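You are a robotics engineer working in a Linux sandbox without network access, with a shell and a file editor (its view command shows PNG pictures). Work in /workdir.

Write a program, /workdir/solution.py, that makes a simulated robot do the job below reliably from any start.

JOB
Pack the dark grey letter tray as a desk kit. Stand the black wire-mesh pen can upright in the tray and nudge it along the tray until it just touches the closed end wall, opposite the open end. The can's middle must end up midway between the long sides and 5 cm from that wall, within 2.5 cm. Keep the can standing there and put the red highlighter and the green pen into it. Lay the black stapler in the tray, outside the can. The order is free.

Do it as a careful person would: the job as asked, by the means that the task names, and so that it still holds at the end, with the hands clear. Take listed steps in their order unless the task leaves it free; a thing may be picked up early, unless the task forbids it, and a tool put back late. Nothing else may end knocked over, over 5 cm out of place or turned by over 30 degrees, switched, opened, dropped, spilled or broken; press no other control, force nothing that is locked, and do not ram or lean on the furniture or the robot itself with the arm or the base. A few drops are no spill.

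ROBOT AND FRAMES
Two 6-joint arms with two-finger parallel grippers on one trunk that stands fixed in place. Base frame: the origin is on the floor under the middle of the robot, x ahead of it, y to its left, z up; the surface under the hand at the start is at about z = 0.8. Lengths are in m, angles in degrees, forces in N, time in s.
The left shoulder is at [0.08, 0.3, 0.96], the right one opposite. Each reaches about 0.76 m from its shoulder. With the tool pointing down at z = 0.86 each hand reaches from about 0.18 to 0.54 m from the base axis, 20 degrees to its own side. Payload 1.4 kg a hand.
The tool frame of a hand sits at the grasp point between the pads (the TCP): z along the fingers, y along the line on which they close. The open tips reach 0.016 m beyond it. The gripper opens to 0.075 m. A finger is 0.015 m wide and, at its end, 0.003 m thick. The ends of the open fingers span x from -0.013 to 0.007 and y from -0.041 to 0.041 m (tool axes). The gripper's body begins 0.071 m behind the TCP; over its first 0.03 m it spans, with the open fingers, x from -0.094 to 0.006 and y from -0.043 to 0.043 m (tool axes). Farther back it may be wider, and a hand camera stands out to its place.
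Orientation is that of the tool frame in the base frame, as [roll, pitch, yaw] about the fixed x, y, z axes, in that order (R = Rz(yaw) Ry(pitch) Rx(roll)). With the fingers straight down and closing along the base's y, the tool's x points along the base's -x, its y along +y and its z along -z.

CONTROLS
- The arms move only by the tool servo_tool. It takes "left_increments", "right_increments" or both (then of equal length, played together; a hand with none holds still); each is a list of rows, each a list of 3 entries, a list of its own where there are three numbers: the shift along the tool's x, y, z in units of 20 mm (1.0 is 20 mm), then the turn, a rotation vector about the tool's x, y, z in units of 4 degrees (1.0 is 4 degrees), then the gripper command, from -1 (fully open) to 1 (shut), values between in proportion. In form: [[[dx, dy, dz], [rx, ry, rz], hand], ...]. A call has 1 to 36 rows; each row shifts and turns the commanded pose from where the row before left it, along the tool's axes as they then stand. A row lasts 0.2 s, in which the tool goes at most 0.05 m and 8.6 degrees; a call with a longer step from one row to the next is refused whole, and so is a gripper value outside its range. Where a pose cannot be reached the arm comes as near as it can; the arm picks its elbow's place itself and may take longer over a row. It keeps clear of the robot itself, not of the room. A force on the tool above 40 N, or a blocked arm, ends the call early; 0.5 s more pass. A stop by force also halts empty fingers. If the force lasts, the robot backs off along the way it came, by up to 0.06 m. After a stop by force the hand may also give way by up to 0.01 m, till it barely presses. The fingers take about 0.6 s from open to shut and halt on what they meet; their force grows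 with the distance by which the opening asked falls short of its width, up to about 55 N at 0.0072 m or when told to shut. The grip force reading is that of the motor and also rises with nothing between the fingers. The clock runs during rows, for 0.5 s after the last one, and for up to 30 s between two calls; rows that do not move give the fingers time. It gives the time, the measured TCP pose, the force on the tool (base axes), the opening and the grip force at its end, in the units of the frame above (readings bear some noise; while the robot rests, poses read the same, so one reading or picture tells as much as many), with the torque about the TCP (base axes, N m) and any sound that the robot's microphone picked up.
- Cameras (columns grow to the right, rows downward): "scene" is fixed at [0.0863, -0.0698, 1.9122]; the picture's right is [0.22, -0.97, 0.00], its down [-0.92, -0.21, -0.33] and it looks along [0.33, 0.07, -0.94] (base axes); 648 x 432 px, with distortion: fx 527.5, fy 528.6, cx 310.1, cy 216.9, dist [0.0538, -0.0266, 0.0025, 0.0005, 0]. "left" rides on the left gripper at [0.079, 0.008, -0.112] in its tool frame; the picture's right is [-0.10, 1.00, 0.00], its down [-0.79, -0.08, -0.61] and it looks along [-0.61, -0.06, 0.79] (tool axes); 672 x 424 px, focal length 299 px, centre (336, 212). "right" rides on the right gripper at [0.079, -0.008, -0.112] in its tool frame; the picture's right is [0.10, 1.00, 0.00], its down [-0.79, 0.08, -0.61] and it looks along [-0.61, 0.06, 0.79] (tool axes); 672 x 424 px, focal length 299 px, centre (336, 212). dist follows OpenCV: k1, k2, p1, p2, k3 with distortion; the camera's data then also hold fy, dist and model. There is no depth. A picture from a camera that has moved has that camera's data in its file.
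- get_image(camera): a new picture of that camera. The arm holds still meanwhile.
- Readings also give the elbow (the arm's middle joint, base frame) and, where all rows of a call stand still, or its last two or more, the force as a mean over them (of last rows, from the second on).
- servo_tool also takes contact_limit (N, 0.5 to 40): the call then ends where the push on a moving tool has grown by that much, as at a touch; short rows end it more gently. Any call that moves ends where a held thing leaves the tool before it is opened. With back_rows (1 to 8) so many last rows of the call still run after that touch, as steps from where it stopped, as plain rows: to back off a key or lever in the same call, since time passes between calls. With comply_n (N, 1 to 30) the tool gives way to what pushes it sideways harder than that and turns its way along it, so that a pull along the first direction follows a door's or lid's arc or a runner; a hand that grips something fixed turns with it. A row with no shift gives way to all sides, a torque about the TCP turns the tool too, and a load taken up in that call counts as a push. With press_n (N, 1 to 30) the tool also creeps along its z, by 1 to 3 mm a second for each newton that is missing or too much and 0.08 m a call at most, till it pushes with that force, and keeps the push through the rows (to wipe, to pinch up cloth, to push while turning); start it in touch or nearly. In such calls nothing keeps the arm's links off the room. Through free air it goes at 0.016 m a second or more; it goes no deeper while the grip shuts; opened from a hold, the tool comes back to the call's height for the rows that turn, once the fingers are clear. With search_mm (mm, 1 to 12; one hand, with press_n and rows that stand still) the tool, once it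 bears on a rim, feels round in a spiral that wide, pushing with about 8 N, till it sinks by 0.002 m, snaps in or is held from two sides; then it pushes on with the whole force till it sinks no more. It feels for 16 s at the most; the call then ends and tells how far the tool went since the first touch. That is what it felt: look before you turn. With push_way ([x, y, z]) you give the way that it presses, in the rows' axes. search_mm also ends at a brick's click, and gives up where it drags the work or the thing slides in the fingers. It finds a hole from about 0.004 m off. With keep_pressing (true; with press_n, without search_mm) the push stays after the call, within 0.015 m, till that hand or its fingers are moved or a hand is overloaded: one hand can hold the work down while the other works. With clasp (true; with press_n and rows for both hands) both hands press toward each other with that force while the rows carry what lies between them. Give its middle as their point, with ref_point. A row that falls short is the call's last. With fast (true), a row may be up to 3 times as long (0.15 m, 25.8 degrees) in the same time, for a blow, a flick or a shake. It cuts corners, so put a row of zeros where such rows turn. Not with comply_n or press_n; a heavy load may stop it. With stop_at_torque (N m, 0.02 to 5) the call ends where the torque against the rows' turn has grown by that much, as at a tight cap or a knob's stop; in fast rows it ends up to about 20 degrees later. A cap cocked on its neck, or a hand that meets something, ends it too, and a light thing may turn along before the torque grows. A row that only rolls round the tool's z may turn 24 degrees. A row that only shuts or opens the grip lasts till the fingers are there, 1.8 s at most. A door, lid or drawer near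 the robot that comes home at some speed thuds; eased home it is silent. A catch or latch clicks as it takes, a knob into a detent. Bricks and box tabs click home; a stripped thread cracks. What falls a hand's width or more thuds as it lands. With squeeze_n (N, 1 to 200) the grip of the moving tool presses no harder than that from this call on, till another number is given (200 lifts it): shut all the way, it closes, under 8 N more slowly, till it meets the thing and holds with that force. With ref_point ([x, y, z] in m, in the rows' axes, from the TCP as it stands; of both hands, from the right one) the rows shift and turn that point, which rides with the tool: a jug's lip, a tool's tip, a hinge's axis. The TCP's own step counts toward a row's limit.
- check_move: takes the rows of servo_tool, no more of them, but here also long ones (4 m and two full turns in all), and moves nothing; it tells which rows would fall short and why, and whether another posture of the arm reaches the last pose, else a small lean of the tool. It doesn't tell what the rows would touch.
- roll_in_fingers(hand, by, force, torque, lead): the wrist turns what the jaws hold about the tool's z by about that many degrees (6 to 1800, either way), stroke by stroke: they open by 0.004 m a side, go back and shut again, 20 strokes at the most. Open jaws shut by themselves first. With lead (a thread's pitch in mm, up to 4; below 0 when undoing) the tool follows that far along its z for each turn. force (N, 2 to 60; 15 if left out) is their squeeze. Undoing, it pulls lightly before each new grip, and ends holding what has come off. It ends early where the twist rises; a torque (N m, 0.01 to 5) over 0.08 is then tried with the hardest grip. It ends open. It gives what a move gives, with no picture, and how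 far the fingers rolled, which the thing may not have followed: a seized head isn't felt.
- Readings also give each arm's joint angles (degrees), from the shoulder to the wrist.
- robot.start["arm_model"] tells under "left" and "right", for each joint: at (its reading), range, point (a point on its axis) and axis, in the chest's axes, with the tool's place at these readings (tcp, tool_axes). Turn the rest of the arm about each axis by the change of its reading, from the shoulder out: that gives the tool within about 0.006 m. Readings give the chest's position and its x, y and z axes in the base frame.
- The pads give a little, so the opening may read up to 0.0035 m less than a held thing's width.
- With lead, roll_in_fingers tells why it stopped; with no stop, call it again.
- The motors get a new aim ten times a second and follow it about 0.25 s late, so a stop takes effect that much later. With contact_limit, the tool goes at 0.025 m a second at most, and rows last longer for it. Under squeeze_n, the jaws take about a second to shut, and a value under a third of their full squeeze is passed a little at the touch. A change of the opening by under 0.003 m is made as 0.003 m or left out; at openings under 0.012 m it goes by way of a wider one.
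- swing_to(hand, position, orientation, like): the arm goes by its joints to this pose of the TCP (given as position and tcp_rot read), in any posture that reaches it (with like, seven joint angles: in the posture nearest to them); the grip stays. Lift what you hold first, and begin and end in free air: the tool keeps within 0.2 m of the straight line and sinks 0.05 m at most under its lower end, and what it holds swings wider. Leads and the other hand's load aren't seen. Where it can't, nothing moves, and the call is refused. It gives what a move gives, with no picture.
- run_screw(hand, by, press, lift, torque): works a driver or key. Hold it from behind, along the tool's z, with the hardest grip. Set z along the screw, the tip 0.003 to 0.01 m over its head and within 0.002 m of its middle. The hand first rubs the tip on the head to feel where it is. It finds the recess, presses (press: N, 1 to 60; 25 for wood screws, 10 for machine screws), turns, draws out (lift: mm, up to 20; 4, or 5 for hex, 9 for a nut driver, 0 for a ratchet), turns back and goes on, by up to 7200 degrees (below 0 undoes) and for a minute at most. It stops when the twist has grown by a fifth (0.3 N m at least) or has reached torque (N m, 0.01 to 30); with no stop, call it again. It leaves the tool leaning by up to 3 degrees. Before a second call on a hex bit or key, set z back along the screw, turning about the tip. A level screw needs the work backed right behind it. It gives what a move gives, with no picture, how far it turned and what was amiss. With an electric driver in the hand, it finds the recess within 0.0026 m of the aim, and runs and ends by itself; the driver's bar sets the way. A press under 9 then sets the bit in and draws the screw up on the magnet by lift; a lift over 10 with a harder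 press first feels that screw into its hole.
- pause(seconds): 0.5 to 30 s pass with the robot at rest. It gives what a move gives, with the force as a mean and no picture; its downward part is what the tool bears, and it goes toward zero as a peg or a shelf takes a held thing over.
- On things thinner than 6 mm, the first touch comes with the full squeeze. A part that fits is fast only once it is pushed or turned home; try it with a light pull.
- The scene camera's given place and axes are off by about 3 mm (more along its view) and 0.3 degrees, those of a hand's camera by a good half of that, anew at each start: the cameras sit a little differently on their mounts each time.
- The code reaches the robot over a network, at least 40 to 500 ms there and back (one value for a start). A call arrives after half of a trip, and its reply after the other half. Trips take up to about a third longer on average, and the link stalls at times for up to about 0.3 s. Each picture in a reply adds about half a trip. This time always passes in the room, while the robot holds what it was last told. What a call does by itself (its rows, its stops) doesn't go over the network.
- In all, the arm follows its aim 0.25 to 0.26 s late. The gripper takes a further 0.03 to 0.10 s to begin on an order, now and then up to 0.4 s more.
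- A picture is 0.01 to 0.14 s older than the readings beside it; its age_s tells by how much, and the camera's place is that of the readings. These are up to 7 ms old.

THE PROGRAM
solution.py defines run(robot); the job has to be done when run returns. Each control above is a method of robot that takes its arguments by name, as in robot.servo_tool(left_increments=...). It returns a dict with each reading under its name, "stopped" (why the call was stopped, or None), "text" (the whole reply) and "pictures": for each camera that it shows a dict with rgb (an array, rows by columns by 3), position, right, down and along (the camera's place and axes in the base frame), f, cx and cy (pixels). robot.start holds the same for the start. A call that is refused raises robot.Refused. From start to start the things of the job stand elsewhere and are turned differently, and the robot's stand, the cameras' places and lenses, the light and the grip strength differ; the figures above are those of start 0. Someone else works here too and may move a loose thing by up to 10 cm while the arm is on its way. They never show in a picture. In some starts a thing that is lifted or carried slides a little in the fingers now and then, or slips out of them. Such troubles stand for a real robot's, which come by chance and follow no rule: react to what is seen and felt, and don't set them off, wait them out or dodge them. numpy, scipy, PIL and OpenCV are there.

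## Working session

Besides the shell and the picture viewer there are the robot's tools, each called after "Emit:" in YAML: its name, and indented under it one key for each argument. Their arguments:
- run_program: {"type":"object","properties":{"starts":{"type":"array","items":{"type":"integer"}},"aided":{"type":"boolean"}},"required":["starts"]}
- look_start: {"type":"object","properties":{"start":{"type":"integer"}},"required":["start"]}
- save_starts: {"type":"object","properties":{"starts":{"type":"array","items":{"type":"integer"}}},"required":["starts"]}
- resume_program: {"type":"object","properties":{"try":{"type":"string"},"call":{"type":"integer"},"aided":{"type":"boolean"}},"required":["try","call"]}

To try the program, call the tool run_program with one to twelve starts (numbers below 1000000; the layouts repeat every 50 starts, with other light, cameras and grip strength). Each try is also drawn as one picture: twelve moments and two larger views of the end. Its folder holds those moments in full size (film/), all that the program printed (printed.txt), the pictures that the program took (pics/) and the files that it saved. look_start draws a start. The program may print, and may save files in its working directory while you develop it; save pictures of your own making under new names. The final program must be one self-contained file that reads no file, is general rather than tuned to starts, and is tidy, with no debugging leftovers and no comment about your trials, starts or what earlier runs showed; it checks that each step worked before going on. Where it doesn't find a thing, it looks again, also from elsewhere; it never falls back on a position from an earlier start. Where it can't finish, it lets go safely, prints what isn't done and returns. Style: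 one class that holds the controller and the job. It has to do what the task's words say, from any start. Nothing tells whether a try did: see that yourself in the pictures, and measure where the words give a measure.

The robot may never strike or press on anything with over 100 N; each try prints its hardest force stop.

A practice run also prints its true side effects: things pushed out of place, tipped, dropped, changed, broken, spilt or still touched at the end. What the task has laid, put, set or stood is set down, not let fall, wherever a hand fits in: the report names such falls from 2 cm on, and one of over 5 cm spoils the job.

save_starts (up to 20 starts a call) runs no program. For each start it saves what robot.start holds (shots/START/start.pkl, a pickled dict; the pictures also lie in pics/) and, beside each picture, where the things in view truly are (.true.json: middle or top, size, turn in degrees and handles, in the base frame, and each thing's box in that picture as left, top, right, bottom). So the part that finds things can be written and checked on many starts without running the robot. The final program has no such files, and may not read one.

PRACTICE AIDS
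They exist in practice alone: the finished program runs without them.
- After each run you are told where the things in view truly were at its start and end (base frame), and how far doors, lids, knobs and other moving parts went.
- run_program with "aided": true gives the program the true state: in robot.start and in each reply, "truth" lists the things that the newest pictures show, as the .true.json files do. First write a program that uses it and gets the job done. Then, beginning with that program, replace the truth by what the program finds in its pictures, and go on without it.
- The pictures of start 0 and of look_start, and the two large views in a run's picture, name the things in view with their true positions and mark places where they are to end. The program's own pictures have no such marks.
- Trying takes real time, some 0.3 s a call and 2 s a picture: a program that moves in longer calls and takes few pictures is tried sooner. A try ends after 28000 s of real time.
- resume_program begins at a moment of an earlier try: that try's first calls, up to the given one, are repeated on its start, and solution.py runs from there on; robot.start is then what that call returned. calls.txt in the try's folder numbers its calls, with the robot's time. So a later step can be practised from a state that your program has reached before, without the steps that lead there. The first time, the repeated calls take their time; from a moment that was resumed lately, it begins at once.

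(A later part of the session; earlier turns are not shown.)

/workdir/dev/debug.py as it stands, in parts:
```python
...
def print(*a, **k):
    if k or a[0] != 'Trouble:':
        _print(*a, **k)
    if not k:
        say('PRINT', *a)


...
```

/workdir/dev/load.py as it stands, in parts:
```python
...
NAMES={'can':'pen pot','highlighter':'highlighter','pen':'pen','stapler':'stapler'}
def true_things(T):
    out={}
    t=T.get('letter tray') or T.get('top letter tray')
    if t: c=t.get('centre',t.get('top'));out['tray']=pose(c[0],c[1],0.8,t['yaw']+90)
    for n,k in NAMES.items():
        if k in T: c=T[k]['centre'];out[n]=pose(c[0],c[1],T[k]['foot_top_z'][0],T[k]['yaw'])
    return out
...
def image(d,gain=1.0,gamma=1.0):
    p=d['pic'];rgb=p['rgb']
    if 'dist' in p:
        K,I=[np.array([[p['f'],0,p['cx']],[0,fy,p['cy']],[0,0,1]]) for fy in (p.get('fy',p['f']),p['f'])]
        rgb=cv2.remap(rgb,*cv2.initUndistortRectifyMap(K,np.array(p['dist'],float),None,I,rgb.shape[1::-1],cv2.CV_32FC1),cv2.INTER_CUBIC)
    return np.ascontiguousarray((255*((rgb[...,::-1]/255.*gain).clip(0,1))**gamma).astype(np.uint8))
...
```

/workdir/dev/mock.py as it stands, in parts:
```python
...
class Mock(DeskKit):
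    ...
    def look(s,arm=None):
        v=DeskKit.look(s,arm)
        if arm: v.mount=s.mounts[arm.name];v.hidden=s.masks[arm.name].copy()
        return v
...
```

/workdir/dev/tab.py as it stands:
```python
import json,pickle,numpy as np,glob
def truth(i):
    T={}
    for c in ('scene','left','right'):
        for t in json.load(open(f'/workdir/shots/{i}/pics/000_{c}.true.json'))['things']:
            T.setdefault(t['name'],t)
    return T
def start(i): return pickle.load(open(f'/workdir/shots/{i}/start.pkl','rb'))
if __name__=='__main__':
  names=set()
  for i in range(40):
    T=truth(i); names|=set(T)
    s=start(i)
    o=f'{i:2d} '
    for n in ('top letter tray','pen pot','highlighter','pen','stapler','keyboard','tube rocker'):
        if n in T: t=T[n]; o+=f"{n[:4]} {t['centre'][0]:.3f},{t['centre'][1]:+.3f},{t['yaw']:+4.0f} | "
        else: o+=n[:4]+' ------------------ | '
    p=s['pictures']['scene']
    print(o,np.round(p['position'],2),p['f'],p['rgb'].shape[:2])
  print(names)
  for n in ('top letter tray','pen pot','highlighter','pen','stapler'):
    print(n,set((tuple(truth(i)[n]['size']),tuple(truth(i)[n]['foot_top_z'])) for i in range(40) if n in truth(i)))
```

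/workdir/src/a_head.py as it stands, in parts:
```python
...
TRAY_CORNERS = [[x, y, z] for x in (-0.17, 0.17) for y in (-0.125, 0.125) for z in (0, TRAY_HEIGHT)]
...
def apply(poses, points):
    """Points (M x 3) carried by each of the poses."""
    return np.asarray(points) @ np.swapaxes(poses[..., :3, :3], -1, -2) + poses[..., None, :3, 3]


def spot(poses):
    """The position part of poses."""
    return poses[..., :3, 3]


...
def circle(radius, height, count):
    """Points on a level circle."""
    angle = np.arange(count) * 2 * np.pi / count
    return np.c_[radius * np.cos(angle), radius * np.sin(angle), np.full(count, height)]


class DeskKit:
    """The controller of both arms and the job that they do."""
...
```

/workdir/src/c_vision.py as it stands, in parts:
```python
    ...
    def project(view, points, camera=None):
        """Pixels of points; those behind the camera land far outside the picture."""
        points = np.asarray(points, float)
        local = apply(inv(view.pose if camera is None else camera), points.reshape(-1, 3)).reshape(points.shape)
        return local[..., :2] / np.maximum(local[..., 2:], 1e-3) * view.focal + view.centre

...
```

View /workdir/v/m.png

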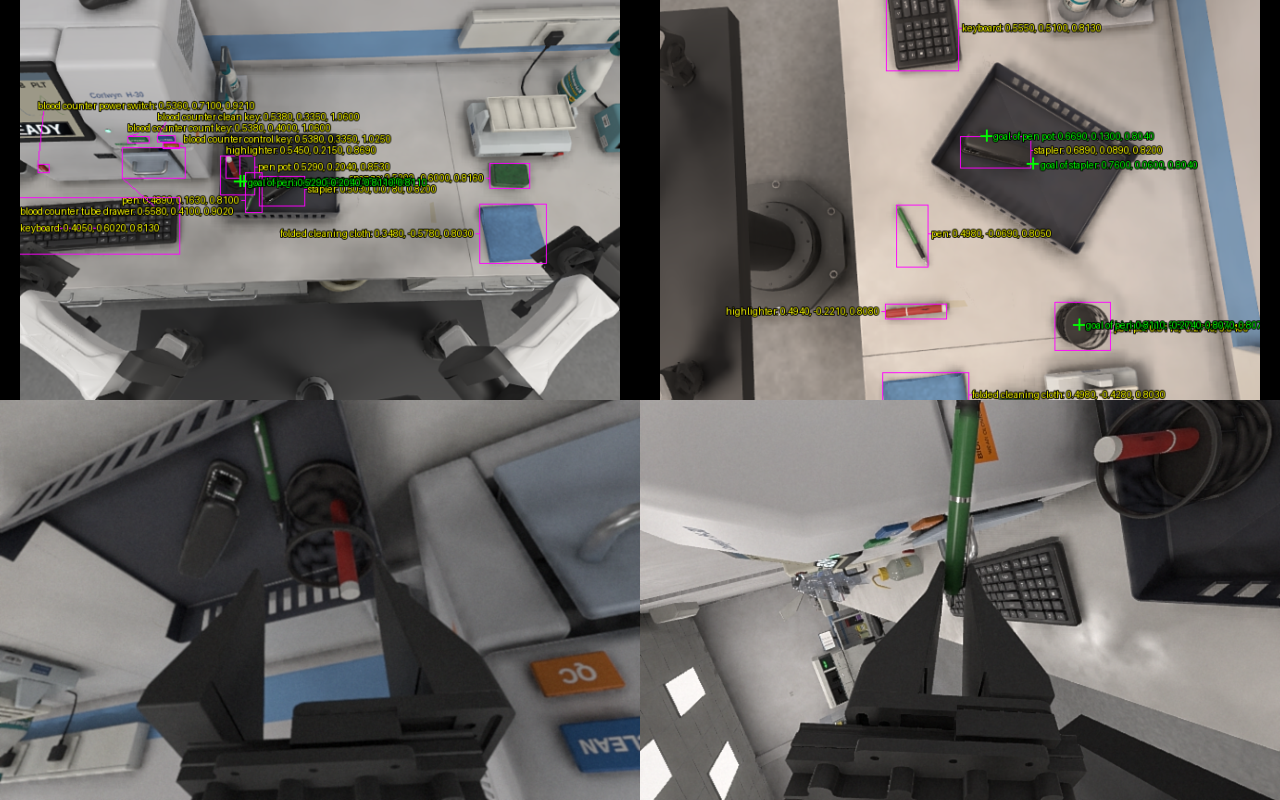

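```bash
cd /workdir && export OMP_NUM_THREADS=1 && cat > dev/g1.py <<'E'
from load import *
from tab import truth,start
import json
for i in range(40):
    T=truth(i);th=true_things(T)
    o=None
    for k,(dx,dy) in {'blood counter tube drawer':(0,0),'blood counter control key':(0.02,0.075),'sponge':(0.038,1.01),'folded cleaning cloth':(0.21,0.988)}.items():
        if k in T and o is None: o=np.array(T[k]['centre'][:2])+[dx,dy]
    c=apply(th['tray'],TRAY_CORNERS)
    left=max(c[:,1].max(),*[spot(th[n])[1]+0.06 for n in NAMES if n in th])
    print(i,'drawer',o,'trayleft %.3f left %.3f'%(c[:,1].max(),left),'gap %.3f %.3f'%(o[1]-c[:,1].max(),o[1]-max(left+0.03,0.32)),'front %.3f'%min(spot(f)[0] for f in th.values()), 'dx %.3f'%(o[0]-min(spot(f)[0] for f in th.values())))
st=start(19);d=dict(pic=st['pictures']['scene']);im=image(d);k=2;im=cv2.resize(im,None,fx=k,fy=k,interpolation=cv2.INTER_CUBIC)
s=DeskKit(Record(start=st,get_image=lambda camera:st));v=s.look()
for y in (0.25,0.275,0.3,0.32):
    for z in (0.8,1.0,1.2):
        p=s.project(v,np.array([[x,y,z] for x in np.arange(0.45,0.9,0.05)]))*k
        if y in(0.275,) or z==0.8:
            for q in p: cv2.circle(im,tuple(q.round().astype(int)),2,(0,0,255) if y==0.275 else (0,200,0),-1)
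cv2.imwrite('v/m.png',im)
E
python3 dev/g1.py
```

```text
0 drawer [0.608 0.61 ] trayleft 0.368 left 0.368 gap 0.242 0.212 front 0.335 dx 0.273
1 drawer [0.708 0.56 ] trayleft 0.181 left 0.325 gap 0.379 0.205 front 0.424 dx 0.284
2 drawer [0.708 0.61 ] trayleft 0.386 left 0.386 gap 0.224 0.194 front 0.425 dx 0.283
3 drawer [0.658 0.66 ] trayleft 0.386 left 0.407 gap 0.274 0.223 front 0.364 dx 0.294
4 drawer [0.708 0.56 ] trayleft 0.297 left 0.319 gap 0.263 0.211 front 0.416 dx 0.292
5 drawer [0.658 0.61 ] trayleft 0.314 left 0.401 gap 0.296 0.179 front 0.396 dx 0.262
6 drawer [0.708 0.56 ] trayleft 0.263 left 0.263 gap 0.297 0.240 front 0.443 dx 0.265
7 drawer [0.658 0.61 ] trayleft 0.375 left 0.380 gap 0.235 0.200 front 0.362 dx 0.296
8 drawer [0.608 0.56 ] trayleft 0.287 left 0.287 gap 0.273 0.240 front 0.325 dx 0.283
9 drawer [0.658 0.61 ] trayleft 0.319 left 0.418 gap 0.291 0.162 front 0.384 dx 0.274
10 drawer [0.558 0.51 ] trayleft 0.225 left 0.225 gap 0.285 0.190 front 0.275 dx 0.283
11 drawer [0.558 0.51 ] trayleft 0.266 left 0.291 gap 0.244 0.189 front 0.314 dx 0.244
12 drawer [0.558 0.51 ] trayleft 0.175 left 0.203 gap 0.335 0.190 front 0.300 dx 0.258
13 drawer [0.608 0.56 ] trayleft 0.275 left 0.275 gap 0.285 0.240 front 0.330 dx 0.278
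14 drawer [0.658 0.66 ] trayleft 0.421 left 0.421 gap 0.239 0.209 front 0.358 dx 0.300
15 drawer [0.708 0.56 ] trayleft 0.264 left 0.265 gap 0.296 0.240 front 0.421 dx 0.287
16 drawer [0.558 0.51 ] trayleft 0.249 left 0.249 gap 0.261 0.190 front 0.259 dx 0.299
17 drawer [0.608 0.46 ] trayleft 0.233 left 0.312 gap 0.227 0.118 front 0.326 dx 0.282
18 drawer [0.708 0.56 ] trayleft 0.244 left 0.270 gap 0.316 0.240 front 0.396 dx 0.312
19 drawer [0.558 0.41 ] trayleft 0.252 left 0.252 gap 0.158 0.090 front 0.294 dx 0.264
20 drawer [0.608 0.56 ] trayleft 0.427 left 0.427 gap 0.133 0.103 front 0.364 dx 0.244
21 drawer [0.658 0.61 ] trayleft 0.294 left 0.294 gap 0.316 0.286 front 0.375 dx 0.283
22 drawer [0.658 0.66 ] trayleft 0.354 left 0.354 gap 0.306 0.276 front 0.376 dx 0.282
23 drawer [0.558 0.61 ] trayleft 0.341 left 0.341 gap 0.269 0.239 front 0.252 dx 0.306
24 drawer [0.558 0.51 ] trayleft 0.232 left 0.243 gap 0.278 0.190 front 0.277 dx 0.281
25 drawer [0.708 0.61 ] trayleft 0.483 left 0.483 gap 0.127 0.097 front 0.412 dx 0.296
26 drawer [0.558 0.41 ] trayleft 0.157 left 0.162 gap 0.253 0.090 front 0.285 dx 0.273
27 drawer [0.658 0.66 ] trayleft 0.526 left 0.526 gap 0.134 0.104 front 0.352 dx 0.306
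28 drawer [0.558 0.51 ] trayleft 0.127 left 0.220 gap 0.383 0.190 front 0.255 dx 0.303
29 drawer [0.558 0.61 ] trayleft 0.264 left 0.264 gap 0.346 0.290 front 0.266 dx 0.292
30 drawer [0.708 0.56 ] trayleft 0.242 left 0.270 gap 0.318 0.240 front 0.399 dx 0.309
31 drawer [0.608 0.46 ] trayleft 0.245 left 0.245 gap 0.215 0.140 front 0.332 dx 0.276
32 drawer [0.658 0.66 ] trayleft 0.326 left 0.326 gap 0.334 0.304 front 0.386 dx 0.272
33 drawer [0.658 0.66 ] trayleft 0.485 left 0.485 gap 0.175 0.145 front 0.375 dx 0.283
34 drawer [0.558 0.51 ] trayleft 0.236 left 0.246 gap 0.274 0.190 front 0.266 dx 0.292
35 drawer [0.658 0.51 ] trayleft 0.366 left 0.366 gap 0.144 0.114 front 0.389 dx 0.269
36 drawer [0.608 0.66 ] trayleft 0.434 left 0.435 gap 0.226 0.195 front 0.330 dx 0.278
37 drawer [0.608 0.66 ] trayleft 0.527 left 0.527 gap 0.133 0.103 front 0.364 dx 0.244
38 drawer [0.658 0.61 ] trayleft 0.358 left 0.395 gap 0.252 0.185 front 0.371 dx 0.287
39 drawer [0.658 0.66 ] trayleft 0.508 left 0.508 gap 0.152 0.122 front 0.368 dx 0.290
```

View /workdir/v/m.png

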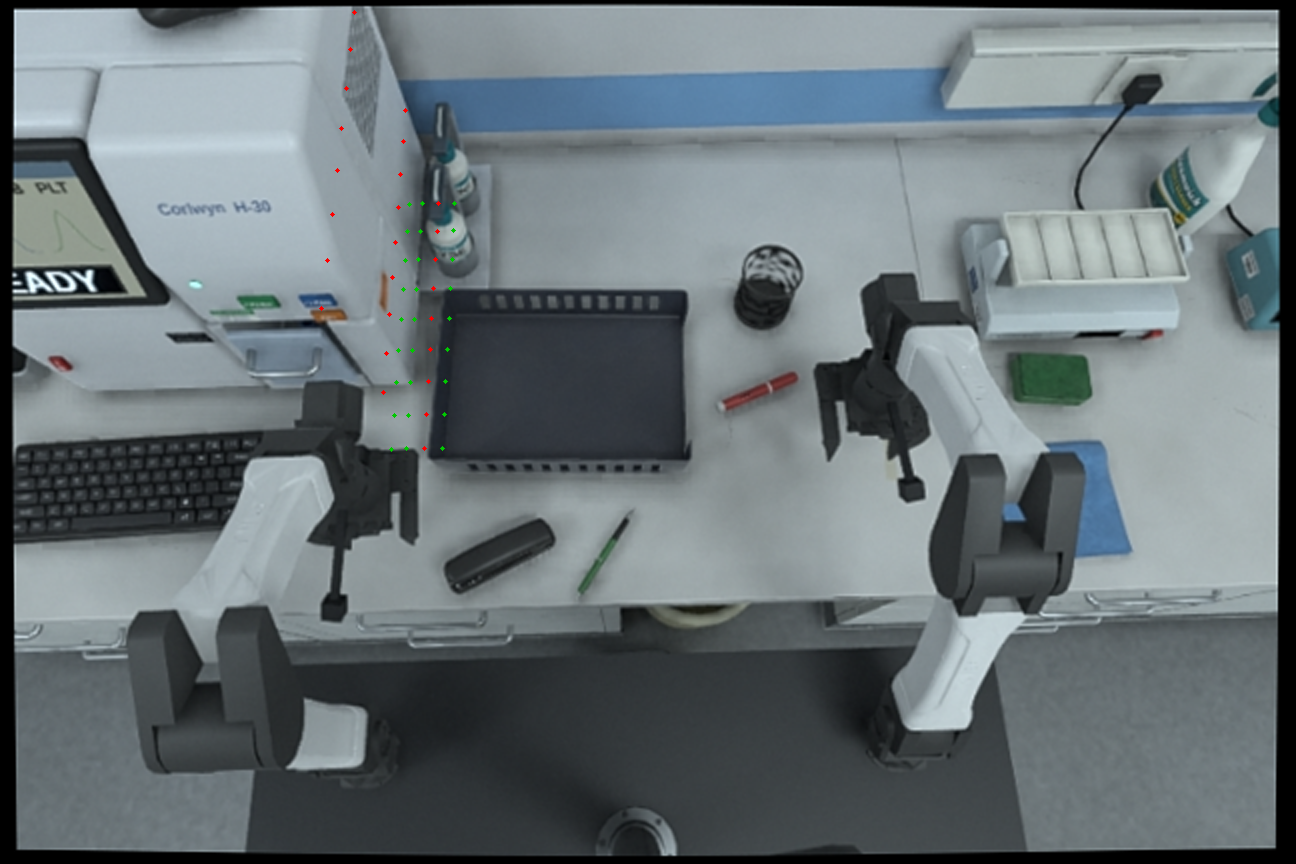

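```bash
cd /workdir && wc -l src/*.py && cat src/a_head.py && cat src/b_motion.py
```

```text
  144 src/a_head.py
  301 src/b_motion.py
  453 src/c_vision.py
  418 src/d_job.py
  124 src/e_tail.py
 1440 total
"""Packs a letter tray as a desk kit: pen can against the closed end, two pens in the can, stapler beside it.

The job runs as a loop: look at the table, do the first step that is still open, look again.
Poses are 4 x 4 matrices in the base frame, lengths are in m and angles in degrees. A thing's frame
lies under its middle, with x along it (for the tray: toward the closed end). An arm's angles are
azimuth, shoulder, elbow, wrist pitch, wrist swing and roll.
"""
from collections import Counter
from types import SimpleNamespace as Record

import cv2
import numpy as np
from numpy.linalg import inv, norm
from scipy.optimize import least_squares
from scipy.spatial.transform import Rotation

TABLE = 0.8
TRAY_FLOOR, TRAY_HEIGHT = 0.004, 0.072
TRAY_OUTSIDE, TRAY_INSIDE = np.array([0.17, 0.125]), np.array([0.164, 0.1175])
TRAY_CORNERS = [[x, y, z] for x in (-0.17, 0.17) for y in (-0.125, 0.125) for z in (0, TRAY_HEIGHT)]
CAN_RADIUS, CAN_BORE, CAN_HEIGHT, CAN_FLOOR = 0.04, 0.036, 0.098, 0.003
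CAN_AT_WALL = TRAY_INSIDE[0] - CAN_RADIUS
SIZES = {'highlighter': (0.122, 0.017, 0.017), 'pen': (0.142, 0.01, 0.01), 'stapler': (0.15, 0.038, 0.058)}
PENS = ('highlighter', 'pen')
STEPS = ('can', 'nudge', 'stapler', 'highlighter', 'pen')

FULL_OPENING, FINGERTIP = 0.075, 0.016
SHOULDER_AHEAD, ELBOW_STRAIGHT, WRIST_LENGTH, WRIST_TO_TCP = 0.02, 13.8, 0.0741, (0.0445, 0, 0.166)
HAND_CAMERA = np.array([0.079, 0, -0.112])
LOWEST = np.array([-100, -80, ELBOW_STRAIGHT, -86, -86, -116])
HIGHEST = np.array([100, 110, 165, 86, 86, 116])
OFFSET_SPREAD = np.array([1.2, 1.0, 1.4, 2.4, 2.2, 3.2])
OFFSET_DRIFT = np.array([0.5, 0.5, 0.6, 0.8, 0.8, 1.0])
POSTURE_WEIGHTS = np.array([1, 1, 1, 0.6, 0.6, 0.4])
UNFIT = 11
WORKPLACE, NEAR = np.array([0.48, 0, TABLE]), 0.025
RUN_UP, OVERSHOOT, TOUCH, LOOSE_TOUCH = 0.016, 0.005, 0.0025, 0.006
DOWN = np.diag([-1., 1, -1, 1])
LYING = np.array([[0, 0, 1, -CAN_HEIGHT / 2], [0, 1, 0, 0], [-1, 0, 0, CAN_RADIUS], [0, 0, 0, 1]])
DARK, BLACK, RED, GREEN = range(4)

# Per hold: the thing, how it rests and may be spun about its z, the openings to come down and to let go with, the
# range of the opening around it, the squeeze (N) and the lift. The can is wider than the fingers open, so it is
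# taken by its rim or, when it has fallen over, by its upper flank.
HOLDS = {
    'can': Record(thing='can', rest=np.eye(4), spins=range(0, 360, 12), opening=0.052, release=0.036,
                  span=(0.001, 0.02), squeeze=35, lift=0.09),
    'flank': Record(thing='can', rest=LYING, spins=range(-32, 33, 8), opening=FULL_OPENING, release=FULL_OPENING,
                    span=(0.068, 0.08), squeeze=15, lift=0.06),
    'highlighter': Record(thing='highlighter', rest=np.eye(4), spins=[0], opening=0.042, release=0.036,
                          span=(0.009, 0.024), squeeze=25, lift=0.07),
    'pen': Record(thing='pen', rest=np.eye(4), spins=[0], opening=0.036, release=0.03,
                  span=(0.003, 0.017), squeeze=25, lift=0.07),
    'stapler': Record(thing='stapler', rest=np.eye(4), spins=[0], opening=0.07, release=0.058,
                      span=(0.029, 0.045), squeeze=45, lift=0.09),
}

# Per thing: the colour map, its level and the height at which a core of some radius is filled with that level, the
# steps of a search in place and turn, and the scores from which a fit counts where it was expected and elsewhere.
LOOKS = {
    'tray': Record(colour=DARK, level=0.55, height=0.03, core=0.11, fill=0.3, step=0.014, turn=6, sure=0.3, found=0.35),
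    'can': Record(colour=BLACK, level=0.6, height=0.004, core=0.016, fill=0.9, step=0.004, turn=360, sure=0.22, found=0.3),
    'stapler': Record(colour=BLACK, level=0.6, height=0.03, core=0.008, fill=0.9, step=0.007, turn=8, sure=0.26, found=0.5),
    'highlighter': Record(colour=RED, level=0.65, height=0.008, core=0, fill=0.9, step=0.004, turn=8, sure=0.35, found=0.45),
    'pen': Record(colour=GREEN, level=0.7, height=0.005, core=0, fill=0.9, step=0.004, turn=6, sure=0.3, found=0.45),
}
FALLEN_CAN = Record(colour=BLACK, level=0.6, height=CAN_RADIUS, core=0.035, fill=0.25, step=0.006, turn=9)


def pose(x=0., y=0., z=0., yaw=0., pitch=0., roll=0.):
    """Poses with R = Rz(yaw) Ry(pitch) Rx(roll); the arguments broadcast."""
    x, y, z, *angles = np.broadcast_arrays(x, y, z, yaw, pitch, roll)
    (ca, cb, cc), (sa, sb, sc) = np.cos(np.radians(angles)), np.sin(np.radians(angles))
    zero = np.zeros(x.shape)
    return np.stack([ca * cb, ca * sb * sc - sa * cc, ca * sb * cc + sa * sc, x,
                     sa * cb, sa * sb * sc + ca * cc, sa * sb * cc - ca * sc, y,
                     -sb, cb * sc, cb * cc, z, zero, zero, zero, zero + 1], -1).reshape(x.shape + (4, 4))


def apply(poses, points):
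    """Points (M x 3) carried by each of the poses."""
    return np.asarray(points) @ np.swapaxes(poses[..., :3, :3], -1, -2) + poses[..., None, :3, 3]


def spot(poses):
    """The position part of poses."""
    return poses[..., :3, 3]


def shift(vectors):
    """Poses that only translate."""
    return pose(*np.moveaxis(np.asarray(vectors, float), -1, 0))


def displaced(frame, changes):
    """A frame shifted by x, y and z and turned about the vertical, for each row of changes."""
    return shift(spot(frame) + changes[..., :3]) @ pose(yaw=changes[..., 3]) @ shift(-spot(frame)) @ frame


def upright(frames):
    return frames[..., 2, 2] > 0.8


def ground(name, frame):
    """The point under a thing's middle, also for a can that has fallen over."""
    return spot(frame @ inv(LYING) if name == 'can' and not upright(frame) else frame)


def bearing(vectors):
    """The direction of vectors about the vertical."""
    return np.degrees(np.arctan2(vectors[..., 1], vectors[..., 0]))


def grid(*axes):
    """All combinations of the given values, as one flat array per axis."""
    return [axis.ravel() for axis in np.meshgrid(*axes, indexing='ij')]


def circle(radius, height, count):
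    """Points on a level circle."""
    angle = np.arange(count) * 2 * np.pi / count
    return np.c_[radius * np.cos(angle), radius * np.sin(angle), np.full(count, height)]


class DeskKit:
    """The controller of both arms and the job that they do."""

    def __init__(self, robot):
        self.robot = robot
        self.reading = robot.start
        self.random = np.random.default_rng(0)
        self.outlines = self.make_outlines()
        self.things = {}
        self.scores = {}
        self.doubts = []
        self.close_ups = []
        self.done = set()
        self.tries = Counter()
        self.front = None
        self.first_places = {}
        self.clutter = np.ones((120, 140))
        self.can_stands = None
        self.arms = [self.make_arm('left', 1), self.make_arm('right', -1)]

    # ------------------------------------------------------------------ kinematics

    def make_arm(self, name, side):
        """An arm's measures and running state. `offset` is its true angles less its read ones."""
        points = np.array(self.robot.start['arm_model'][name]['point'])
        arm = Record(name=name, side=side, root=self.robot.start['chest position'] + points[0] * [1, 1, 0],
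                     upper=norm(points[3] - points[2]), fore=norm(points[4] - points[3]),
                     offset=np.zeros(6), doubt=np.diag(OFFSET_SPREAD ** 2), sighted=None,
                     slack=np.zeros(6), lag=np.zeros(6), width=FULL_OPENING, load=None, spots=np.zeros((0, 5)),
                     rest=np.array([55. * side, -20, 110, 60, 0, 0]))
        arm.aim = self.read_tool(arm)
        arm.angles = self.measure(arm)
        return arm

    def read_tool(self, arm):
        return pose(*self.reading[arm.name + '_position'], *self.reading[arm.name + '_tcp_rot'][::-1])

    def measure(self, arm):
        """The arm's true angles by the last reading."""
        return self.inverse(arm, self.read_tool(arm)) + arm.offset

    @staticmethod
    def chain(arm, angles):
        """The shoulder, the elbow, the wrist's pitch joint and the wrist's centre."""
        azimuth, shoulder, elbow, pitch = np.radians(np.moveaxis(angles, -1, 0)[:4])
        slopes = [np.pi / 2 + 0 * shoulder, shoulder, shoulder + elbow - np.radians(ELBOW_STRAIGHT),
                  shoulder + elbow + pitch]
        links = [length * np.stack([np.sin(slope) * np.cos(azimuth), np.sin(slope) * np.sin(azimuth), np.cos(slope)], -1)
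                 for length, slope in zip((SHOULDER_AHEAD, arm.upper, arm.fore, WRIST_LENGTH), slopes)]
        return arm.root + np.cumsum(links, 0)

    def forward(self, arm, angles):
        azimuth, shoulder, elbow, pitch, swing, roll = np.moveaxis(angles, -1, 0)
        wrist = pose(*np.moveaxis(self.chain(arm, angles)[-1], -1, 0), azimuth, shoulder + elbow + pitch - 180, swing)
        return wrist @ DOWN @ pose(yaw=roll) @ pose(*WRIST_TO_TCP)

    @staticmethod
    def solve(arm, tools):
        """The angles for tool poses, and the leeway: the degrees left to a joint's end or the mm left to full stretch."""
        axes = tools[..., :3, :3]
        wrist = spot(tools) - axes @ WRIST_TO_TCP - arm.root
        azimuth = np.arctan2(wrist[..., 1], wrist[..., 0])
        cos, sin = np.cos(azimuth), np.sin(azimuth)
        along = axes[..., 2]
        tilt = np.arctan2(along[..., 0] * cos + along[..., 1] * sin, -along[..., 2])
        swing = np.arcsin(np.clip(along[..., 1] * cos - along[..., 0] * sin, -1, 1))
        back = -np.stack([np.cos(tilt) * cos, np.cos(tilt) * sin, np.sin(tilt)], -1)
        roll = np.arctan2(-(back * axes[..., 1]).sum(-1), (back * axes[..., 0]).sum(-1))
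        out = norm(wrist[..., :2], axis=-1) - SHOULDER_AHEAD - WRIST_LENGTH * np.sin(tilt)
        up = wrist[..., 2] + WRIST_LENGTH * np.cos(tilt)
        bend = np.arccos(np.clip((out ** 2 + up ** 2 - arm.upper ** 2 - arm.fore ** 2) / (2 * arm.upper * arm.fore), -1, 1))
        shoulder = np.arctan2(out, up) - np.arctan2(arm.fore * np.sin(bend), arm.upper + arm.fore * np.cos(bend))
        elbow = bend + np.radians(ELBOW_STRAIGHT)
        angles = np.degrees(np.stack([azimuth, shoulder, elbow, np.pi - tilt - shoulder - elbow, swing, roll], -1))
        room = np.minimum(angles - np.maximum(arm.offset, 0) - LOWEST, HIGHEST + np.minimum(arm.offset, 0) - angles)
        return angles, np.minimum(room.min(-1), 1000 * (arm.upper + arm.fore - np.hypot(out, up)) - 2.5)

    def inverse(self, arm, tools):
        return self.solve(arm, tools)[0]

    def leeway(self, arm, tools):
        return self.solve(arm, tools)[1]

    # ------------------------------------------------------------------ motion

    def command(self, arm, rows, **options):
        """Plays rows of (shift, turn) with the arm's present opening; raises if the robot stops them."""
        grip = float(np.clip(1 - 2 * arm.width / FULL_OPENING, -1, 1))
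        rows = [[list(step / 0.02), list(turn / 4), grip] for step, turn in rows]
        for first in range(0, len(rows), 36):
            self.reading = self.robot.servo_tool(**{arm.name + '_increments': rows[first:first + 36]}, **options)
            stop = self.reading['stopped']
            if stop:
                arm.aim, arm.angles = self.read_tool(arm), self.measure(arm)
                arm.slack, arm.lag = np.zeros(6), np.zeros(6)
                if arm.load and 'left the tool' in stop:
                    self.unload(arm)
                raise RuntimeError('the %s arm was stopped: %s' % (arm.name, stop[:120]))

    def follow(self, arm, path, pace, touching=False):
        """Moves along a path of true angles, leading each joint by its dead band and by how it lagged last time."""
        path = np.vstack([arm.angles, np.clip(path, LOWEST + arm.offset, HIGHEST + arm.offset)])
        tools = self.forward(arm, path)
        steps = inv(tools[:-1]) @ tools[1:]
        turns = np.degrees(Rotation.from_matrix(steps[:, :3, :3]).magnitude())
        progress = np.r_[0, np.cumsum(np.maximum(norm(spot(steps), axis=1) / pace, turns / 5) + 1e-9)]
        share = np.linspace(0, 1, int(1.2 * progress[-1]) + 3)[1:]
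        eased = (share - 0.1 * np.sin(2 * np.pi * share)) * progress[-1]
        rows = []
        for angles in np.stack([np.interp(eased, progress, joint) for joint in path.T], -1):
            arm.slack = np.clip(arm.slack + (angles - arm.angles) / 0.12, -1, 1)
            arm.lag = arm.lag * np.exp(-norm((angles - arm.angles) * POSTURE_WEIGHTS) / 120)
            dead_band = np.array([0.2, np.interp(angles[1], [-20, 60], [0.35, 0.95]), 0.45, 0.4, 0.2, 0.15])
            aim = self.forward(arm, angles - arm.offset + arm.lag + dead_band * arm.slack)
            step = inv(arm.aim) @ aim
            turn = Rotation.from_matrix(step[:3, :3]).as_rotvec()
            parts = int(max(norm(spot(step)) / 0.048, np.degrees(norm(turn)) / 8.3)) + 1
            rows += [(Rotation.from_rotvec(-turn * part / parts).apply(spot(step) / parts), np.degrees(turn) / parts)
                     for part in range(parts)]
            arm.aim, arm.angles = aim, angles
        self.command(arm, rows)
        if not touching:
            found = self.measure(arm)
            arm.lag, arm.angles = np.clip(arm.lag + arm.angles - found, -4, 4), found

    def slide(self, arm, tools, pace=0.012, touching=False):
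        """Moves through tool poses that lie close together, fading out how far the hand is off the first."""
        path = self.inverse(arm, tools)
        self.follow(arm, path + np.outer(np.linspace(1, 0, len(path)), arm.angles - path[0]), pace, touching)

    def travel(self, arm, goal):
        """Goes to the given angles by the clearest of a number of paths: raised, swung early or late, or bowed."""
        span = goal - arm.angles
        share = np.linspace(0, 1, int(np.abs(span * POSTURE_WEIGHTS).max() / 1.5) + 12)
        ends = self.clearance(arm, np.array([arm.angles, goal]))
        allowed = np.minimum(0.035, np.minimum(ends[0] + 0.15 * share, ends[1] + 0.15 * (1 - share)))
        shapes = np.outer([0, 2, 4, 7, 10, 14, 20], [0, -1, 0, 0.5, 0, 0, 0])
        options = []
        for spread in (0.5, 1, 1, 0.6, 0.4, 0.3, 0):
            bows, delays = shapes[:, :6], shapes[:, 6].clip(-0.9, 0.9)
            warp = np.multiply.outer(np.outer(delays, np.minimum(share, 1 - share)), [-1, 1, 1, 1, 1, 1])
            bow = np.minimum(1, 1.5 * np.sin(np.pi * share))[:, None] * bows[:, None]
            paths = np.clip(arm.angles + (share[:, None] + warp) * span + bow, LOWEST + arm.offset, HIGHEST + arm.offset)
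            lack = (allowed - self.clearance(arm, paths.reshape(-1, 6)).reshape(len(shapes), -1)).max(1)
            options += zip(np.maximum(lack, 0) / 0.001 + norm(bows, axis=1) / 5 + np.abs(delays), lack, paths, shapes)
            _, lack, path, shape = min(options, key=lambda option: option[0])
            if lack < 0.004:
                break
            shapes = self.random.normal(shape, spread * np.array([8, 10, 14, 12, 6, 0, 0.7]), (50, 7))
        if lack > 0.02:
            raise RuntimeError('no clear way for the %s arm' % arm.name)
        self.follow(arm, path, 0.02 if arm.load else 0.03)

    def jaws(self, arm, width, **options):
        """Sets the opening and returns what it reads then."""
        arm.width = width
        self.command(arm, [(np.zeros(3), np.zeros(3))] * 2, **options)
        return self.reading[arm.name + '_opening']

    def ascent(self, arm, tools, way, give, shares):
        """Poses along `way` from the tools; `give` leans and draws in the far end so that it stays in reach."""
        shares = np.reshape(shares, (-1,) + (1,) * (tools.ndim - 2))
        pivot = shift(spot(tools)) @ pose(yaw=bearing(spot(tools) - arm.root))
        lean = pose(x=-0.0015 * give * shares ** 2, pitch=-give * shares ** 2)
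        return shift(shares[..., None] * way) @ pivot @ lean @ inv(pivot) @ tools

    def way_out(self, arm, tool, way):
        """The straightest reachable run of poses from the tool pose along `way`."""
        runs = [self.ascent(arm, tool, np.asarray(way), give, np.linspace(0, 1, 16)) for give in (0, 3, 6, 10, 15, 22, 30)]
        return max(runs, key=lambda run: np.minimum(self.leeway(arm, run), 3).sum())

    def withdraw(self, arm, way):
        self.slide(arm, self.way_out(arm, self.forward(arm, arm.angles), way), 0.015)

    def rise(self, arm):
        """Lifts the fingers and their load above the things on the table."""
        tool = self.forward(arm, arm.angles)
        lowest = spot(tool)[2] - FINGERTIP
        if arm.load:
            lowest = min(lowest, apply(tool @ inv(arm.load.grasp), self.balls(arm.load.name)[0])[:, 2].min())
        if lowest < TABLE + 0.115:
            self.withdraw(arm, [0, 0, TABLE + 0.14 - lowest])

    def park(self, arm):
        """Folds the arm away to its side."""
        if np.abs(arm.angles - arm.rest).max() > 10:
            self.rise(arm)
            self.travel(arm, arm.rest)

    # ------------------------------------------------------------------ room and clearance

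    @staticmethod
    def finger_points(widths, count):
        """Points on the edges and backs of both fingers, in the tool frame, for each opening."""
        depth = FINGERTIP - 0.068 * np.linspace(0, 1, count) ** 1.3
        stations = [-0.052, -0.04, -0.018, FINGERTIP]
        slant = np.interp(depth, stations, [-0.094, -0.065, -0.04, -0.006])
        thick = np.interp(depth, stations, [0.027, 0.027, 0.011, 0.003])
        finger = np.vstack([np.c_[0.006 + across * (slant - 0.006), out * thick, depth]
                            for across, out in ((0, 0), (0, 1), (0.5, 1), (1, 0.7), (1, 0))])
        finger = finger + np.multiply.outer(widths, [0, 0.5, 0])[..., None, :]
        return np.concatenate([finger, finger * [1, -1, 1]], -2)

    def arm_parts(self, arm, angles):
        """Groups of balls (centres, radius) that cover the arm up to the roots of the fingers."""
        tools, (shoulder, elbow, wrist, centre) = self.forward(arm, angles), self.chain(arm, angles)
        share = np.linspace(0, 1, 5)[:, None]
        body = np.stack(grid([-0.076, -0.044, -0.012], [-0.028, 0, 0.028], [-0.078]), -1)
        return [(apply(tools, body), 0.023),
                (apply(tools, [[-0.0445, 0, -0.11], [-0.0445, 0, -0.14]]), 0.035),
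                (apply(tools, [[x, 0.008 * arm.side, -0.118] for x in (0, 0.017, 0.034, 0.051, 0.068)]), 0.009),
                (apply(tools, [[0.085, 0.008 * arm.side, -0.118]]), 0.018)] + [
            (start[..., None, :] + share * (end - start)[..., None, :], 0.045)
            for start, end in ((centre, wrist), (wrist, elbow), (elbow, shoulder))]

    @staticmethod
    def balls(name):
        """Centres and radius of balls that stand for a carried thing."""
        if name == 'can':
            return np.vstack([circle(CAN_RADIUS - 0.004, z, 14) for z in (0.004, 0.05, CAN_HEIGHT - 0.004)]), 0.004
        length, width, height = SIZES[name]
        x, z = grid(np.linspace(width - length, length - width, 12) / 2, np.unique([width / 2, height - width / 2]))
        return np.c_[x, 0 * x, z], width / 2

    def free_room(self):
        """How far the room reaches left, right and back: over the tray, past where things first lay, up to strays."""
        reaches = [[0.15, 0.15, 0.7]]
        for frames, margin in ((self.first_places, 0.06), (self.things, -0.02)):
            for name, frame in frames.items():
                points = apply(frame, TRAY_CORNERS) if name == 'tray' else spot(frame)[None]
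                reaches += list(points[:, [1, 1, 0]] * [1, -1, 1] + margin * (name != 'tray'))
        return np.max(reaches, 0) * [1, -1, 1]

    def obstacles(self):
        """Boxes (name, frame, half size): the things, the robot's stand, and the sides where other gear may stand."""
        boxes = []

        def add(name, frame, low, high):
            boxes.append((name, frame @ shift(np.add(low, high) / 2), np.abs(np.subtract(high, low)) / 2))

        add('stand', np.eye(4), (-0.3, -0.42, 0), (0.14, 0.42, 0.895))
        add('stand', np.eye(4), (-0.1, -0.06, 0), (0.06, 0.06, 2))
        for name, frame in self.things.items():
            if name in SIZES and not (name in PENS and name in self.done):
                add(name, frame, np.multiply(SIZES[name], [-0.5, -0.5, 0]), np.multiply(SIZES[name], [0.5, 0.5, 1]))
        if 'tray' in self.things:
            tray, (x, y), (inner_x, inner_y) = self.things['tray'], TRAY_OUTSIDE, TRAY_INSIDE
            add('floor', tray, (-x, -y, 0), (x, y, TRAY_FLOOR))
            add('tray', tray, (inner_x, -y, 0), (x, y, TRAY_HEIGHT))
            add('tray', tray, (-x, -y, 0), (-inner_x, y, 0.024))
            for side in (-1, 1):
                add('tray', tray, (-x, side * inner_y, 0), (x, side * y, TRAY_HEIGHT))
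                add('tray', tray, (-x, side * (y - 0.035), 0), (-inner_x, side * y, TRAY_HEIGHT))
        left, right, back = self.free_room()
        add('gear', np.eye(4), (0.48, max(left + 0.03, 0.32), 0), (2, 2, 2))
        add('gear', np.eye(4), (0.68, left + 0.02, 0), (2, 2, TABLE + 0.2))
        add('gear', np.eye(4), (0.56, -2, 0), (2, right - 0.04, TABLE + 0.13))
        add('gear', np.eye(4), (back + 0.05, -2, 0), (2, 2, 2))
        return boxes

    def distance(self, points, skip=()):
        """The distance of points from everything on the table and from the table itself."""
        points = points.astype(np.float32)
        gap = points[..., 2] - (-1 if 'table' in skip else TABLE)
        for name, frame, half in self.obstacles():
            if name not in skip:
                beyond = np.abs(apply(inv(frame).astype(np.float32), points)) - half.astype(np.float32)
                outside = np.maximum(beyond, 0) ** 2
                inside = np.minimum(np.maximum(np.maximum(beyond[..., 0], beyond[..., 1]), beyond[..., 2]), 0)
                gap = np.minimum(gap, np.sqrt(outside[..., 0] + outside[..., 1] + outside[..., 2]) + inside)
        if 'can' in self.things and 'can' not in skip:
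            x, y, z = np.moveaxis(apply(inv(self.things['can']), points), -1, 0)
            aside = np.hypot(x, y) - CAN_RADIUS + 0.0015
            aside = np.where(z < CAN_FLOOR, np.maximum(aside, 0), np.abs(aside))
            above = np.maximum(np.abs(z - CAN_HEIGHT / 2) - CAN_HEIGHT / 2, 0)
            gap = np.minimum(gap, np.hypot(aside, above) - 0.0015)
            if self.done & set(PENS) and 'pens' not in skip:
                gap = np.minimum(gap, np.hypot(aside, np.maximum(z - CAN_HEIGHT - 0.025, 0)) - 0.015)
        return gap

    def clearance(self, arm, angles, width=None, load=None, touch=()):
        """The least gap around the arm and its load. The fingers and the load may meet what `touch` names."""
        load = load or arm.load
        held = (load.name,) if load else ()
        tools = self.forward(arm, angles)
        fingers = apply(tools, self.finger_points(arm.width if width is None else width, 8))
        gap = self.distance(fingers, held + touch).min(-1)
        parts = self.arm_parts(arm, angles)
        centres = np.concatenate([part for part, _ in parts], -2)[..., :-2, :]
        radii = np.concatenate([np.full(part.shape[-2], radius) for part, radius in parts])[:-2]
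        other = next(other for other in self.arms if other is not arm)
        around = np.minimum(self.distance(centres, held), np.hypot(
            np.maximum(self.from_clutter(centres), 0), np.maximum(centres[..., 2] - TABLE - 0.03, 0)))
        around = np.minimum(around, norm(centres - self.chain(other, other.angles)[-1], axis=-1) - 0.17)
        around = np.minimum(around, norm(centres - arm.root, axis=-1) - 0.06)
        gap = np.minimum(gap, (around - radii).min(-1))
        if load:
            centres, radius = self.balls(load.name)
            gap = np.minimum(gap, self.distance(apply(tools @ inv(load.grasp), centres), held + touch).min(-1) - radius)
        return gap

    def rate(self, arm, tools, width, touch, name=None, grasps=None, way=(0, 0, 0.08)):
        """The cost of working at each tool pose (over UNFIT where it can't be done), with `name` held by `grasps`."""
        shape = tools.shape[:-2]
        tools = tools.reshape(-1, 4, 4)
        way = np.broadcast_to(way, shape + (3,)).reshape(-1, 3)
        angles, room = self.solve(arm, tools)
        cost = np.full(len(tools), np.inf)
        for chunk in np.array_split(np.flatnonzero(room > 0), np.count_nonzero(room > 0) // 1000 + 1):
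            if not len(chunk):
                continue
            above = np.max([np.minimum(self.leeway(arm, self.ascent(arm, tools[chunk], way[chunk], give, 1.)[0]), 5)
                            - give / 2 for give in (0, 6, 15)], 0)
            load = name and Record(name=name, grasp=np.broadcast_to(grasps, shape + (4, 4)).reshape(-1, 4, 4)[chunk])
            gap = self.clearance(arm, angles[chunk], np.broadcast_to(width, shape).ravel()[chunk], load, touch)
            strain = (np.maximum(1 - room[chunk] / 12, 0) ** 2 + np.maximum(1 - above / 5, 0) ** 2 / 4
                      + (angles[chunk, 4] / 100) ** 2 + (angles[chunk, 5] / 250) ** 2)
            squeeze = 5 * np.maximum(1 - gap / 0.024, 0) ** 2 + 2000 * np.maximum(0.004 - gap, 0)
            cost[chunk] = np.where(above > -10, strain + squeeze, np.inf)
        return cost.reshape(shape)
```

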